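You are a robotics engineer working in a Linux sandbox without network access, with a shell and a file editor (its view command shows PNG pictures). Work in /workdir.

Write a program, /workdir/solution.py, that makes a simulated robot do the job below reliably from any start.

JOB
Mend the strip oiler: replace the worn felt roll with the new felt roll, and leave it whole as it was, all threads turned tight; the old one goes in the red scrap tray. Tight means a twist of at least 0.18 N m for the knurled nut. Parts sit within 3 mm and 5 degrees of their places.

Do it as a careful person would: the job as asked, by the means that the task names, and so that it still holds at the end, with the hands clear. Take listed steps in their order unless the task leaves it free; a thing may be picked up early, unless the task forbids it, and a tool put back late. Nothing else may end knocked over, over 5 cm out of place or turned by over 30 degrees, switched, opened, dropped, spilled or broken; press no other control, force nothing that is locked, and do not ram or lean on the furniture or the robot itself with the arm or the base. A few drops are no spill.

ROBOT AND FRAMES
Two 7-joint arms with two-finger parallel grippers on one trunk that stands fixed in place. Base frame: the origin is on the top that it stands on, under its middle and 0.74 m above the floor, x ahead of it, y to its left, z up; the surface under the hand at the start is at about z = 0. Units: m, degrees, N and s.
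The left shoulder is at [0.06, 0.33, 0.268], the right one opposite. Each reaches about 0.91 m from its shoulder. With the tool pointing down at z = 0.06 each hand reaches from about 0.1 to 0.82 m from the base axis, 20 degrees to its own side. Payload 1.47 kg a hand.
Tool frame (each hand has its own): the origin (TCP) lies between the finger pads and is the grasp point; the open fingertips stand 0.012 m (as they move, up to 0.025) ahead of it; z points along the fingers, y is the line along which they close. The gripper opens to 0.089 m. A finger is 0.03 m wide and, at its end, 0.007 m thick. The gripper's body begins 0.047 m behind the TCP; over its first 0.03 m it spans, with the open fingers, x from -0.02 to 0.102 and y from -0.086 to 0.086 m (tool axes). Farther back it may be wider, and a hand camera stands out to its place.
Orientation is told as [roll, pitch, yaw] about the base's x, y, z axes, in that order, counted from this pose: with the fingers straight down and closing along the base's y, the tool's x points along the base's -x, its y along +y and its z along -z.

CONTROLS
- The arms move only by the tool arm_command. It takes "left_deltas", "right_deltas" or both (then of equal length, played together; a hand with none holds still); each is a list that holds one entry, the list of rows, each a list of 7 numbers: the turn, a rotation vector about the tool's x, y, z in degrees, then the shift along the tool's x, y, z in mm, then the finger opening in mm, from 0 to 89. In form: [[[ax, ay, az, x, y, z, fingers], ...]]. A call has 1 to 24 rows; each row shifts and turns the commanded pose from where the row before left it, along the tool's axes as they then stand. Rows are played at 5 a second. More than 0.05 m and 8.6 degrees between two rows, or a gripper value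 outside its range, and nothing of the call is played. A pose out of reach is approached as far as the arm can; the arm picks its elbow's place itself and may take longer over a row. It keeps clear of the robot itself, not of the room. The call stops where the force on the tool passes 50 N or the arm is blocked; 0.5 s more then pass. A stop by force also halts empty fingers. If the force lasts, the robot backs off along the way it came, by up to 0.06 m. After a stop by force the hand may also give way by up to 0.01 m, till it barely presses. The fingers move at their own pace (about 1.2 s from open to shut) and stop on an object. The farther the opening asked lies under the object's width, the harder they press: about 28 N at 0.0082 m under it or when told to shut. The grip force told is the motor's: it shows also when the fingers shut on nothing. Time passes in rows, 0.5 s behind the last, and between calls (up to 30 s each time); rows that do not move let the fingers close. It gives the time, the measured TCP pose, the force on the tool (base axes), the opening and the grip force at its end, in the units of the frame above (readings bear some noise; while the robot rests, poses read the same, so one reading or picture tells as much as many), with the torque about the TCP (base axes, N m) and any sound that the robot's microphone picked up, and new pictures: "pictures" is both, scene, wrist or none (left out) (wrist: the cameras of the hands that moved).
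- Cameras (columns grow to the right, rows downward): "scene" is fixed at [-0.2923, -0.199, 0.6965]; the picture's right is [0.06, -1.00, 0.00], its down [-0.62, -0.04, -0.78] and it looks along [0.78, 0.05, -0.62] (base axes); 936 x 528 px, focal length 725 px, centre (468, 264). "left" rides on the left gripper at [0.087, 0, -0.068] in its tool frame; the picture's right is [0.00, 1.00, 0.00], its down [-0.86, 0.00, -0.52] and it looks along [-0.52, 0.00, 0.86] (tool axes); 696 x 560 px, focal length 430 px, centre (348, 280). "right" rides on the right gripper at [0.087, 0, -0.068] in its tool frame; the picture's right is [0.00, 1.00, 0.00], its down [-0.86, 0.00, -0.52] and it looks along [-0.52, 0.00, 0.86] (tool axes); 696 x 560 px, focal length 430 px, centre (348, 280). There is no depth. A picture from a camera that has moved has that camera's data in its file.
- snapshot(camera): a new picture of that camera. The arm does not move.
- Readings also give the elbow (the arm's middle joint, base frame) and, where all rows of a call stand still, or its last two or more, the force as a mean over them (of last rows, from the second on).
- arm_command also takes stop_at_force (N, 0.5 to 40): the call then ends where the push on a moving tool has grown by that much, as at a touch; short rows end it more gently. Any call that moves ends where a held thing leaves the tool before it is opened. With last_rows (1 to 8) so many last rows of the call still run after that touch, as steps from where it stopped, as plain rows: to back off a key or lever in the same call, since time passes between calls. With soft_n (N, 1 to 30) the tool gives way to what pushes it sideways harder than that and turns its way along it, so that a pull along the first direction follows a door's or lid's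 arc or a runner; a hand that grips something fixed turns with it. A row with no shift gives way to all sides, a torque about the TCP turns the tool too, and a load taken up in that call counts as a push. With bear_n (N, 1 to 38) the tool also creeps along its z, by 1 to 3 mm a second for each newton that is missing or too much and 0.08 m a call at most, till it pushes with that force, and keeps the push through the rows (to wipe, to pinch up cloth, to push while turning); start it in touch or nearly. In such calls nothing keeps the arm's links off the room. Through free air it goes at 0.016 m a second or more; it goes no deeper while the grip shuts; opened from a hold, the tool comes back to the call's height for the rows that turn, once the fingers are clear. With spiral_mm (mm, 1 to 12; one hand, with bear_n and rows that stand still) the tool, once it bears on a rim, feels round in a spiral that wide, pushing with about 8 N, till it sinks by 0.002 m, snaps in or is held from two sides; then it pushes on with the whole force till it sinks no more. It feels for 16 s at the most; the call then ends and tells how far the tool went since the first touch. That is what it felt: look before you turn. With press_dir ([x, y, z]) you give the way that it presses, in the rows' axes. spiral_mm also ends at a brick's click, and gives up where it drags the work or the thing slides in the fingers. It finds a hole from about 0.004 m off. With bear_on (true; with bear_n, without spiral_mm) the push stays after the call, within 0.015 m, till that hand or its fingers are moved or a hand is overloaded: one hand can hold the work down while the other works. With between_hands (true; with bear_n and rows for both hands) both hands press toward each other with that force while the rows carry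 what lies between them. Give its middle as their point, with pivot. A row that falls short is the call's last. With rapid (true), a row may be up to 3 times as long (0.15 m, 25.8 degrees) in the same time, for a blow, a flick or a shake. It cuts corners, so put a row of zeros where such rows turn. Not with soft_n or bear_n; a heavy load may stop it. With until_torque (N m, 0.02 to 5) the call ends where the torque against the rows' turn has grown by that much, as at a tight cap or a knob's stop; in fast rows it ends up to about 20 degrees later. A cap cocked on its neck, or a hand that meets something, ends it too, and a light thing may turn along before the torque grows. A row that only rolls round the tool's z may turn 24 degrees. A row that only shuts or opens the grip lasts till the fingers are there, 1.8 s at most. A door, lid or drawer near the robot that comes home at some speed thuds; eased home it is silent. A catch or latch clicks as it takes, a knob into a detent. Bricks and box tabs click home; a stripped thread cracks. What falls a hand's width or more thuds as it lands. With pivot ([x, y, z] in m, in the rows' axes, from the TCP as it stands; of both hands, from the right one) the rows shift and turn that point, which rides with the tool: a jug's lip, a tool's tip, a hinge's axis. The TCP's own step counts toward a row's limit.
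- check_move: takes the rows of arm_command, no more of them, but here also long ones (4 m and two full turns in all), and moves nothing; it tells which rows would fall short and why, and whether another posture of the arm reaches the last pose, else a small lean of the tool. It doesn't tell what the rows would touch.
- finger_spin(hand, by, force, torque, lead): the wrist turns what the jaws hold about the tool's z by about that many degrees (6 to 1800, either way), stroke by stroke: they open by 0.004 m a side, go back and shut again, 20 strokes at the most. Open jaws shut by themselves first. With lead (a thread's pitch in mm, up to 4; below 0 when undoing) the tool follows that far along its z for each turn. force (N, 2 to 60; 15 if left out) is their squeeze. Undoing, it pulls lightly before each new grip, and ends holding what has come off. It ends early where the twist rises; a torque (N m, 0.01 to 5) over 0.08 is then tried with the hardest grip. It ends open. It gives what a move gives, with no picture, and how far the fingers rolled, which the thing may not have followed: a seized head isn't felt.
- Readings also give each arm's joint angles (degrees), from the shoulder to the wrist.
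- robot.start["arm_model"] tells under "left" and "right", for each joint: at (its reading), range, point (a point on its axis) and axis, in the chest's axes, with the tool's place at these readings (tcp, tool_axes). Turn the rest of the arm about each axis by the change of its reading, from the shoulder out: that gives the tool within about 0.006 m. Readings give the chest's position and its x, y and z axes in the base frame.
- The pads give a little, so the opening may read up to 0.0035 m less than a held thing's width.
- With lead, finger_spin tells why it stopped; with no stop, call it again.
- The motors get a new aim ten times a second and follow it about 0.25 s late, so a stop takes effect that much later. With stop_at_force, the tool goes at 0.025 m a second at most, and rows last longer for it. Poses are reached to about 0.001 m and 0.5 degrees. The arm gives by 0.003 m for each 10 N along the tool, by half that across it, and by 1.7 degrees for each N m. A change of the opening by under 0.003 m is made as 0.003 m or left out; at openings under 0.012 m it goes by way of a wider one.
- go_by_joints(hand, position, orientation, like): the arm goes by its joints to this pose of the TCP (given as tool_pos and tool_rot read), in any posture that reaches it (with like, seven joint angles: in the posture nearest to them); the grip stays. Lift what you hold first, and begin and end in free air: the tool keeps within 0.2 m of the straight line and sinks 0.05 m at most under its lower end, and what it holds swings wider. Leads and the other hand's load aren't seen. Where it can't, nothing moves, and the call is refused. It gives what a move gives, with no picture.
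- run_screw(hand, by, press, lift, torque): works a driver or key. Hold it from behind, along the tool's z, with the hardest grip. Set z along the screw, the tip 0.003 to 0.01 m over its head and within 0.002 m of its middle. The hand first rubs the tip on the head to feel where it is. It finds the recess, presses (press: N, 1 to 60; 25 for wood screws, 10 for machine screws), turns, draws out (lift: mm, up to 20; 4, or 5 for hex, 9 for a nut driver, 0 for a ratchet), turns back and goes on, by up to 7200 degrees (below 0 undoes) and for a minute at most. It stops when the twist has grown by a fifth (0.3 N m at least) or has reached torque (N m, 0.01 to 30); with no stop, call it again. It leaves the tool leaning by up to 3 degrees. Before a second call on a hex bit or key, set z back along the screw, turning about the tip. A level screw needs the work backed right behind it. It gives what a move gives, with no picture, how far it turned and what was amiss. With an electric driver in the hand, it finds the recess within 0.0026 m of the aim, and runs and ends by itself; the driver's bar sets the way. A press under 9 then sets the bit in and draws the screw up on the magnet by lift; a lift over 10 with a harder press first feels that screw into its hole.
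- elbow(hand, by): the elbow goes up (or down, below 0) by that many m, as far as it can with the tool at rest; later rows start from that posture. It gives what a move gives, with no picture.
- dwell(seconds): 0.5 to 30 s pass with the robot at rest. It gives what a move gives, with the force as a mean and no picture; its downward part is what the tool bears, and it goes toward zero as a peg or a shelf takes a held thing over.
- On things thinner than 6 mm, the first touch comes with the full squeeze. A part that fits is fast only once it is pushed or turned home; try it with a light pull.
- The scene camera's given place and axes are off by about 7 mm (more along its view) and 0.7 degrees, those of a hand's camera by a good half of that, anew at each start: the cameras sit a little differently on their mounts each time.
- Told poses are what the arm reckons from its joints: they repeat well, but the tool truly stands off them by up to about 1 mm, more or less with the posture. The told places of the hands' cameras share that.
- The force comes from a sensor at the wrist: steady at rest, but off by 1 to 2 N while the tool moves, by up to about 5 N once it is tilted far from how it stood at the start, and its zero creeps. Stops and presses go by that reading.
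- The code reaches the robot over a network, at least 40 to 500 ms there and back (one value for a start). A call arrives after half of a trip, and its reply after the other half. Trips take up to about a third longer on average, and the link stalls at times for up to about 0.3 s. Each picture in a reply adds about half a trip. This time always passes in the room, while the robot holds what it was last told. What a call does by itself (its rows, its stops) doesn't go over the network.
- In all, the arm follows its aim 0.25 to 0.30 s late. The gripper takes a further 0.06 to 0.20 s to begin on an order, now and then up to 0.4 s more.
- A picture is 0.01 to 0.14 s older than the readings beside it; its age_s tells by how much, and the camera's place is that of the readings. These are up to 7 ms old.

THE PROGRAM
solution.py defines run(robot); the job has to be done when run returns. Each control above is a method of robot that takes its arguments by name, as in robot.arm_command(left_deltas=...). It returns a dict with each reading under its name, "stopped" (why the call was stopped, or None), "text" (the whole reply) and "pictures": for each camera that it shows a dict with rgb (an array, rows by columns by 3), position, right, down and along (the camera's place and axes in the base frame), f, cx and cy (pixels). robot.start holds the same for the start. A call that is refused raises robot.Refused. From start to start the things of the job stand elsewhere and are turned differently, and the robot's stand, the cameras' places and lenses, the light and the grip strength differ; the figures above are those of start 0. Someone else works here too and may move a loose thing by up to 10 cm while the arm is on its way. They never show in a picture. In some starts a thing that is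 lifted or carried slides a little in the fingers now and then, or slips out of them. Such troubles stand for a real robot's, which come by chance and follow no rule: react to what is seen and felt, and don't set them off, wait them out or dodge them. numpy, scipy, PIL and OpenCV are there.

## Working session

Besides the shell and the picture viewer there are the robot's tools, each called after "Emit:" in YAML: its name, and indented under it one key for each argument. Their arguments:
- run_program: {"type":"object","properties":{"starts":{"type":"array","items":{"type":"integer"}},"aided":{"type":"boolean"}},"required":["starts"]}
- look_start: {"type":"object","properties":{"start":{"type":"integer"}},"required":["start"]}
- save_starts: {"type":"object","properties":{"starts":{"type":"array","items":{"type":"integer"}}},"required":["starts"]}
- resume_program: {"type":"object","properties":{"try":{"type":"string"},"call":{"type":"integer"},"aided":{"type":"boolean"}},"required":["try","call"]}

Start 0 reads:
time_s: 0.0
left_tool_pos: [0.3871, 0.0605, 0.3183]
left_tool_rot: [0.0, 0.0, 0.0]
left_ft_force: [0.1, -0.1, 0.0]
left_moment: [0.01, 0.02, 0.0]
left_grip_width: 0.0887
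left_finger_force: 0.1
left_joint angles: [38.1, -10.8, 1.3, 113.7, 0.2, 77.1, -140.7]
left_elbow: [0.057, 0.3312, 0.5661]
right_tool_pos: [0.4335, -0.3302, 0.3178]
right_tool_rot: [0.1, 0.1, 0.0]
right_ft_force: [0.1, 0.2, 0.0]
right_moment: [-0.03, 0.01, 0.0]
right_grip_width: 0.0887
right_finger_force: 0.1
right_joint angles: [54.0, -30.0, -42.3, 121.8, -19.8, 81.8, -161.3]
right_elbow: [0.0221, -0.4419, 0.5409]
chest position: [0.0001, -0.0001, 0.2681]
chest axes: [[1.0, 0.0, 0.0], [0.0, 1.0, 0.0], [0.0, 0.0, 1.0]]
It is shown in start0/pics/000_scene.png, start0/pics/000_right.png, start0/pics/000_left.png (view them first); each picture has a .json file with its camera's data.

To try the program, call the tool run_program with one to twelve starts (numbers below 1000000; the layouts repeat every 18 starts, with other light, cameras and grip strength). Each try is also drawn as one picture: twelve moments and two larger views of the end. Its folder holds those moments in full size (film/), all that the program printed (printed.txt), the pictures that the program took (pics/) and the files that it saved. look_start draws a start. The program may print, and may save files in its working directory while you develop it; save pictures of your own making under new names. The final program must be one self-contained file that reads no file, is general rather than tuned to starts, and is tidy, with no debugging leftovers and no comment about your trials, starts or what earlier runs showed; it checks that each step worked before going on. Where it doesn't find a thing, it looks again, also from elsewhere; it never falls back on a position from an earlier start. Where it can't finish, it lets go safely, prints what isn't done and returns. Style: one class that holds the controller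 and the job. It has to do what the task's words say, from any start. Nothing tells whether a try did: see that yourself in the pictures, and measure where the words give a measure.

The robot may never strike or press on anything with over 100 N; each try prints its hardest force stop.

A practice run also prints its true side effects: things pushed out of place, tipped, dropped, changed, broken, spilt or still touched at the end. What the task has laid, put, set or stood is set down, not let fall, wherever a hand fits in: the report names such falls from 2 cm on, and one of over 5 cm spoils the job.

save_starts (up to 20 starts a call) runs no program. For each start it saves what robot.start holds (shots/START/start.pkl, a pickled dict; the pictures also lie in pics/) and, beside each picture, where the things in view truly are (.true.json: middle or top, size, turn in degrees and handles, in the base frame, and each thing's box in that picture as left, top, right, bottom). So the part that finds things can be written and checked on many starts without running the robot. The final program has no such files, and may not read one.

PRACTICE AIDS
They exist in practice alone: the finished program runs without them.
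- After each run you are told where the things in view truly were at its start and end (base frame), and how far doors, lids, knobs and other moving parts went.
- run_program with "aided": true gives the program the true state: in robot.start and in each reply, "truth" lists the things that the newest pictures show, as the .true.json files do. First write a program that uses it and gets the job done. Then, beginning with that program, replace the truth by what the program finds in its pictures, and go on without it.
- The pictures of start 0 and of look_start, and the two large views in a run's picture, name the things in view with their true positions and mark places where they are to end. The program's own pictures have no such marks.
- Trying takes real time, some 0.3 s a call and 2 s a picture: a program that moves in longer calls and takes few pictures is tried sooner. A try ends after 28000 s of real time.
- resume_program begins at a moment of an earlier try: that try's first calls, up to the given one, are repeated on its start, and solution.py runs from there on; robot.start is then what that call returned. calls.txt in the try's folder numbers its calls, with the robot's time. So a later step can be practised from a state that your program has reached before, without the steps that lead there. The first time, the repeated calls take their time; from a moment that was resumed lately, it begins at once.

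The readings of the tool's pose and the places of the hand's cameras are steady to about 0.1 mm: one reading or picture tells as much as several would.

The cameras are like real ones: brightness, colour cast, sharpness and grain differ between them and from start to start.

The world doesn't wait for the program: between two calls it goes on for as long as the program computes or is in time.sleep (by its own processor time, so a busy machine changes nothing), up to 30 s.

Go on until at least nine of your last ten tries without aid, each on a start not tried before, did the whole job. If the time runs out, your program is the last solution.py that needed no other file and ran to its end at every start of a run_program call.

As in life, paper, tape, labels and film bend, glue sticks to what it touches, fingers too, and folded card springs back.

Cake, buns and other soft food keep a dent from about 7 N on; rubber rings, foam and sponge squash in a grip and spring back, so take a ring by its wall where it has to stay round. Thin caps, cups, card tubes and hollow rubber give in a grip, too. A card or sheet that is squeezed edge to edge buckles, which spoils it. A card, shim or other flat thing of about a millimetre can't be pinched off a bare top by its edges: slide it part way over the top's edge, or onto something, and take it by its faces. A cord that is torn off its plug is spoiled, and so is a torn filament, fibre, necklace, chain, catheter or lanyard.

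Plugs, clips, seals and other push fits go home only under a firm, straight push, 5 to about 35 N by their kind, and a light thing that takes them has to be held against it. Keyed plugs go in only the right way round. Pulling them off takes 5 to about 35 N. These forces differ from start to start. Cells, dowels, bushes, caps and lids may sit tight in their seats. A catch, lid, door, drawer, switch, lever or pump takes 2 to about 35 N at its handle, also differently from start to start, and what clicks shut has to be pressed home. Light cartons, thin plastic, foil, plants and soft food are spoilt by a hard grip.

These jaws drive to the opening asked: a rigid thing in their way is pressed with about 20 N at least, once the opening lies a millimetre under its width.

```bash
cd /workdir; ls -laR . | head -50; cat start0/pics/*.json; nproc; python3 -c "import cv2, scipy, numpy; print(cv2.__version__, scipy.__version__, numpy.__version__)"
```

```text
.:
total 16
drwxr-xr-x  4 agent agent 4096 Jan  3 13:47 .
drwxr-xr-x 22 root  root  4096 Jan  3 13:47 ..
drwxr-xr-x  2 agent agent 4096 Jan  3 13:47 pics
drwxr-xr-x  3 agent agent 4096 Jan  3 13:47 start0

./pics:
total 8
drwxr-xr-x 2 agent agent 4096 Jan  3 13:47 .
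drwxr-xr-x 4 agent agent 4096 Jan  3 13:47 ..

./start0:
total 12
drwxr-xr-x 3 agent agent 4096 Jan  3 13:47 .
drwxr-xr-x 4 agent agent 4096 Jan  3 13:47 ..
drwxr-xr-x 2 agent agent 4096 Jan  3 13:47 pics

./start0/pics:
total 1736
drwxr-xr-x 2 agent agent   4096 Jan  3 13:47 .
drwxr-xr-x 3 agent agent   4096 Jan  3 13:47 ..
-rw-r--r-- 1 agent agent    193 Jan  1  1970 000_left.json
-rw-r--r-- 1 agent agent 648310 Jan  1  1970 000_left.png
-rw-r--r-- 1 agent agent    196 Jan  1  1970 000_right.json
-rw-r--r-- 1 agent agent 455895 Jan  1  1970 000_right.png
-rw-r--r-- 1 agent agent    199 Jan  1  1970 000_scene.json
-rw-r--r-- 1 agent agent 646245 Jan  1  1970 000_scene.png
{"position": [0.301, 0.061, 0.3853], "right": [-0.0005, 1.0, 0.0001], "down": [0.8556, 0.0004, 0.5177], "along": [0.5177, 0.0004, -0.8556], "f": 430.2, "cx": 348.0, "cy": 280.0, "age_s": 0.044}{"position": [0.3464, -0.3302, 0.3859], "right": [-0.0003, 1.0, 0.0009], "down": [0.8563, -0.0002, 0.5165], "along": [0.5165, 0.001, -0.8563], "f": 430.2, "cx": 348.0, "cy": 280.0, "age_s": 0.025}{"position": [-0.2923, -0.199, 0.6965], "right": [0.0593, -0.9982, 0.0], "down": [-0.6207, -0.0369, -0.7832], "along": [0.7818, 0.0465, -0.6218], "f": 725.3, "cx": 468.0, "cy": 264.0, "age_s": 0.089}2
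4.12.0 1.16.1 2.3.5
```

View /workdir/start0/pics/000_scene.png

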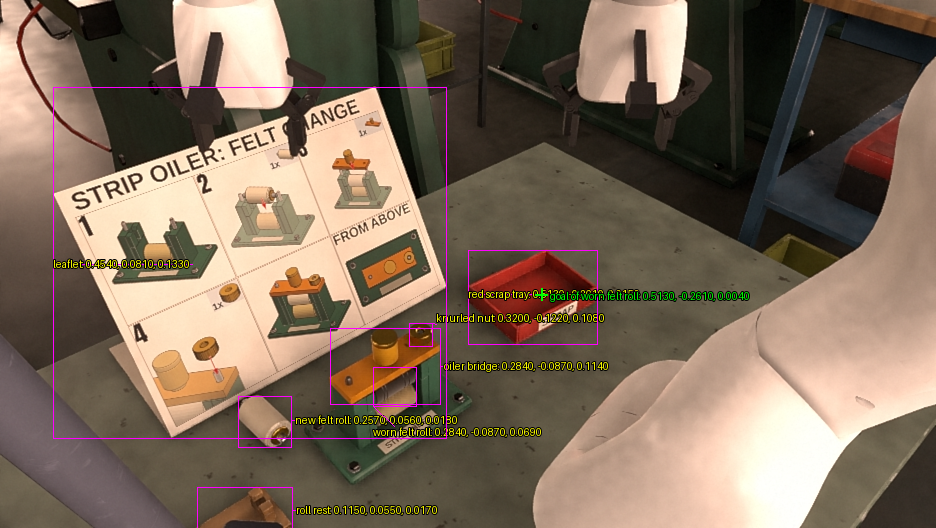

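View /workdir/start0/pics/000_right.png

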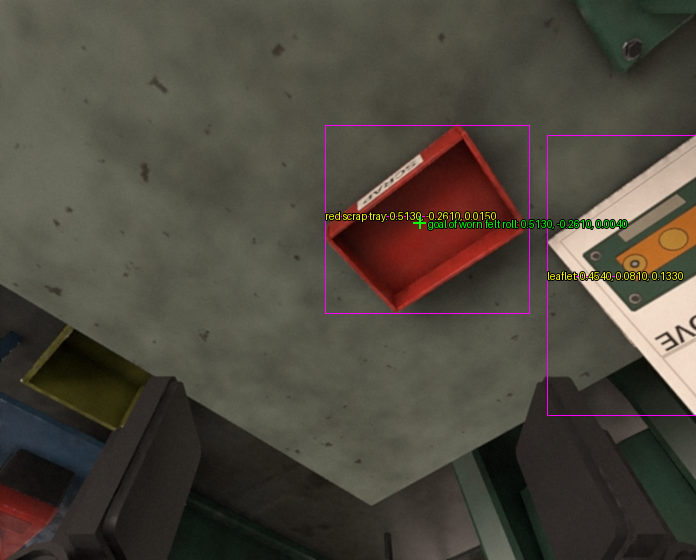

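View /workdir/start0/pics/000_left.png

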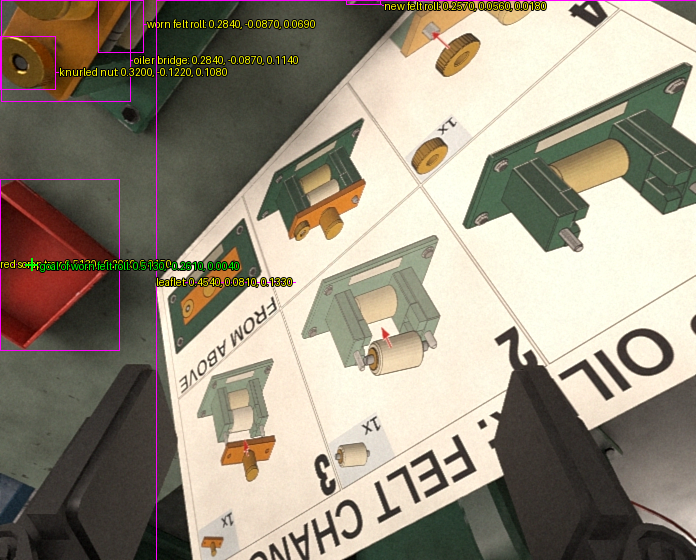

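Emit:
save_starts:
  starts: [0,1,2,3,4,5,6,7,8,9,10,11,12,13,14,15,16,17]

```text
shots/0: start.pkl, pics/000_scene.true.json, pics/000_right.true.json, pics/000_left.true.json
shots/1: start.pkl, pics/000_scene.true.json, pics/000_right.true.json, pics/000_left.true.json
shots/2: start.pkl, pics/000_scene.true.json, pics/000_right.true.json, pics/000_left.true.json
shots/3: start.pkl, pics/000_scene.true.json, pics/000_right.true.json, pics/000_left.true.json
shots/4: start.pkl, pics/000_scene.true.json, pics/000_right.true.json, pics/000_left.true.json
shots/5: start.pkl, pics/000_scene.true.json, pics/000_right.true.json, pics/000_left.true.json
shots/6: start.pkl, pics/000_scene.true.json, pics/000_right.true.json, pics/000_left.true.json
shots/7: start.pkl, pics/000_scene.true.json, pics/000_right.true.json, pics/000_left.true.json
shots/8: start.pkl, pics/000_scene.true.json, pics/000_right.true.json, pics/000_left.true.json
shots/9: start.pkl, pics/000_scene.true.json, pics/000_right.true.json, pics/000_left.true.json
shots/10: start.pkl, pics/000_scene.true.json, pics/000_right.true.json, pics/000_left.true.json
shots/11: start.pkl, pics/000_scene.true.json, pics/000_right.true.json, pics/000_left.true.json
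shots/12: start.pkl, pics/000_scene.true.json, pics/000_right.true.json, pics/000_left.true.json
shots/13: start.pkl, pics/000_scene.true.json, pics/000_right.true.json, pics/000_left.true.json
shots/14: start.pkl, pics/000_scene.true.json, pics/000_right.true.json, pics/000_left.true.json
shots/15: start.pkl, pics/000_scene.true.json, pics/000_right.true.json, pics/000_left.true.json
shots/16: start.pkl, pics/000_scene.true.json, pics/000_right.true.json, pics/000_left.true.json
shots/17: start.pkl, pics/000_scene.true.json, pics/000_right.true.json, pics/000_left.true.json
```

```bash
cd /workdir; ls shots/0 shots/0/pics; cat shots/0/pics/000_scene.true.json; echo; python3 -c "
import pickle
s=pickle.load(open('shots/0/start.pkl','rb'))
for k,v in s.items():
    if k!='pictures': print(k, v)
print({k:{a:(b if a!='rgb' else b.shape) for a,b in v.items()} for k,v in s['pictures'].items()})
"
```

```text
shots/0:
pics
start.pkl

shots/0/pics:
000_left.json
000_left.png
000_left.true.json
000_right.json
000_right.png
000_right.true.json
000_scene.json
000_scene.png
000_scene.true.json
{"time_s": 0.0, "things": [{"name": "new felt roll", "centre": [0.257, 0.056, 0.018], "size": [0.084, 0.036, 0.036], "yaw": -131.0, "tilt": 0, "foot_top_z": [0.0, 0.036], "box": [238, 396, 291, 447]}, {"name": "oiler bridge", "centre": [0.284, -0.087, 0.114], "size": [0.124, 0.04, 0.048], "yaw": -45.0, "tilt": 0, "foot_top_z": [0.09, 0.138], "box": [330, 328, 440, 404]}, {"name": "knurled nut", "centre": [0.32, -0.122, 0.108], "size": [0.026, 0.026, 0.016], "yaw": -45.0, "tilt": 0, "foot_top_z": [0.1, 0.116], "box": [409, 323, 432, 346]}, {"name": "worn felt roll", "centre": [0.284, -0.087, 0.069], "size": [0.084, 0.036, 0.036], "yaw": -45.0, "tilt": 0, "foot_top_z": [0.051, 0.087], "box":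 [373, 367, 416, 406]}, {"name": "scrap", "top": [0.513, -0.261, 0.004], "size": [0.136, 0.096], "yaw": -50.0}, {"name": "leaflet", "centre": [0.454, 0.081, 0.133], "size": [0.42, 0.193, 0.265], "yaw": -45.0, "tilt": 0, "foot_top_z": [0.0, 0.265], "box": [53, 87, 446, 438]}, {"name": "red scrap tray", "centre": [0.513, -0.261, 0.015], "size": [0.15, 0.11, 0.03], "yaw": -50.0, "tilt": 0, "foot_top_z": [0.0, 0.03], "box": [468, 250, 597, 344]}, {"name": "roll rest", "centre": [0.115, 0.055, 0.017], "size": [0.11, 0.06, 0.034], "yaw": -45.0, "tilt": 0, "foot_top_z": [0.0, 0.034], "box": [197, 487, 292, 528]}]}
stopped None
text time_s: 0.0
left_tool_pos: [0.3871, 0.0605, 0.3183]
left_tool_rot: [0.0, 0.0, 0.0]
left_ft_force: [0.1, -0.1, 0.0]
left_moment: [0.01, 0.02, 0.0]
left_grip_width: 0.0887
left_finger_force: 0.1
left_joint angles: [38.1, -10.8, 1.3, 113.7, 0.2, 77.1, -140.7]
left_elbow: [0.057, 0.3312, 0.5661]
right_tool_pos: [0.4335, -0.3302, 0.3178]
right_tool_rot: [0.1, 0.1, 0.0]
right_ft_force: [0.1, 0.2, 0.0]
right_moment: [-0.03, 0.01, 0.0]
right_grip_width: 0.0887
right_finger_force: 0.1
right_joint angles: [54.0, -30.0, -42.3, 121.8, -19.8, 81.8, -161.3]
right_elbow: [0.0221, -0.4419, 0.5409]
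chest position: [0.0001, -0.0001, 0.2681]
chest axes: [[1.0, 0.0, 0.0], [0.0, 1.0, 0.0], [0.0, 0.0, 1.0]]
time_s 0.0
left_tool_pos [0.3871, 0.0605, 0.3183]
left_tool_rot [0.0, 0.0, 0.0]
left_ft_force [0.1, -0.1, 0.0]
left_moment [0.01, 0.02, 0.0]
left_grip_width 0.0887
left_finger_force 0.1
left_joint angles [38.1, -10.8, 1.3, 113.7, 0.2, 77.1, -140.7]
left_elbow [0.057, 0.3312, 0.5661]
right_tool_pos [0.4335, -0.3302, 0.3178]
right_tool_rot [0.1, 0.1, 0.0]
right_ft_force [0.1, 0.2, 0.0]
right_moment [-0.03, 0.01, 0.0]
right_grip_width 0.0887
right_finger_force 0.1
right_joint angles [54.0, -30.0, -42.3, 121.8, -19.8, 81.8, -161.3]
right_elbow [0.0221, -0.4419, 0.5409]
chest position [0.0001, -0.0001, 0.2681]
chest axes [[1.0, 0.0, 0.0], [0.0, 1.0, 0.0], [0.0, 0.0, 1.0]]
arm_model {'left': {'at': [38.13, -10.82, 1.26, 113.69, 0.21, 77.11, -140.74], 'range': [[-175.0, 175.0], [-116.0, 118.0], [-175.0, 175.0], [-3.0, 181.0], [-175.0, 175.0], [-95.0, 178.0], [-175.0, 175.0]], 'point': [[0.06, 0.33, 0.0], [0.06, 0.33, 0.0], [0.0167, 0.364, 0.2878], [0.0566, 0.3312, 0.2977], [0.3281, 0.1085, 0.297], [0.3281, 0.1085, 0.297], [0.387, 0.0604, 0.2]], 'axis': [[0.0, 0.0, -1.0], [0.6174, 0.7867, 0.0], [0.1477, -0.1159, -0.9822], [0.6342, 0.7732, 0.0041], [-0.7544, 0.6175, 0.2227], [0.6335, 0.7737, 0.0006], [-0.0006, -0.0002, 1.0]], 'slides': [False, False, False, False, False, False, False], 'tcp': [0.387, 0.0604, 0.0502], 'tool_axes': [[-1.0, 0.0008, -0.0006], [0.0008, 1.0, 0.0002], [0.0006, 0.0002, -1.0]]}, 'right': {'at': [54.02, -29.97, -42.31, 121.8, -19.79, 81.83, -161.25], 'range': [[-175.0, 175.0], [-116.0, 118.0], [-175.0, 175.0], [-3.0, 181.0], [-175.0, 175.0], [-95.0, 178.0], [-175.0, 175.0]], 'point': [[0.06, -0.33, 0.0], [0.06, -0.33, 0.0], [-0.026, -0.4484, 0.2539], [0.0224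, -0.442, 0.2733], [0.3618, -0.3548, 0.2966], [0.3618, -0.3548, 0.2966], [0.4337, -0.3304, 0.1995]], 'axis': [[0.0, 0.0, 1.0], [-0.8092, 0.5875, 0.0], [-0.2935, -0.4042, 0.8663], [-0.2558, 0.9064, 0.3362], [0.9375, 0.3175, -0.1426], [-0.3206, 0.9472, 0.0012], [-0.0009, 0.0009, -1.0]], 'slides': [False, False, False, False, False, False, False], 'tcp': [0.4335, -0.3302, 0.0497], 'tool_axes': [[-1.0, 0.0008, 0.0009], [0.0008, 1.0, 0.0009], [-0.0009, 0.0009, -1.0]]}}
{'scene': {'position': array([-0.2923, -0.199 ,  0.6965]), 'right': array([ 0.0593, -0.9982,  0.    ]), 'down': array([-0.6207, -0.0369, -0.7832]), 'along': array([ 0.7818,  0.0465, -0.6218]), 'f': 725.3, 'cx': 468.0, 'cy': 264.0, 'age_s': 0.089, 'rgb': (528, 936, 3)}, 'right': {'position': array([ 0.3464, -0.3302,  0.3859]), 'right': array([-3.e-04,  1.e+00,  9.e-04]), 'down': array([ 8.563e-01, -2.000e-04,  5.165e-01]), 'along': array([ 0.5165,  0.001 , -0.8563]), 'f': 430.2, 'cx': 348.0, 'cy': 280.0, 'age_s': 0.025, 'rgb': (560, 696, 3)}, 'left': {'position': array([0.301 , 0.061 , 0.3853]), 'right': array([-5.e-04,  1.e+00,  1.e-04]), 'down': array([8.556e-01, 4.000e-04, 5.177e-01]), 'along': array([ 5.177e-01,  4.000e-04, -8.556e-01]), 'f': 430.2, 'cx': 348.0, 'cy': 280.0, 'age_s': 0.044, 'rgb': (560, 696, 3)}}
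```

```bash
cd /workdir; mkdir -p dev view; cat > dev/mont.py <<'E'
import pickle, numpy as np, cv2, sys
def load(i): return pickle.load(open(f'/workdir/shots/{i}/start.pkl','rb'))
for g in range(3):
    ims=[load(i)['pictures']['scene']['rgb'][:,:,::-1].copy() for i in range(g*6,g*6+6)]
    for i,im in enumerate(ims): cv2.putText(im,str(g*6+i),(10,30),0,1,(0,255,255),2)
    cv2.imwrite(f'/workdir/view/m{g}.png',np.vstack([np.hstack(ims[k:k+2]) for k in (0,2,4)]))
E
python3 dev/mont.py
```

```text
(no output)
```

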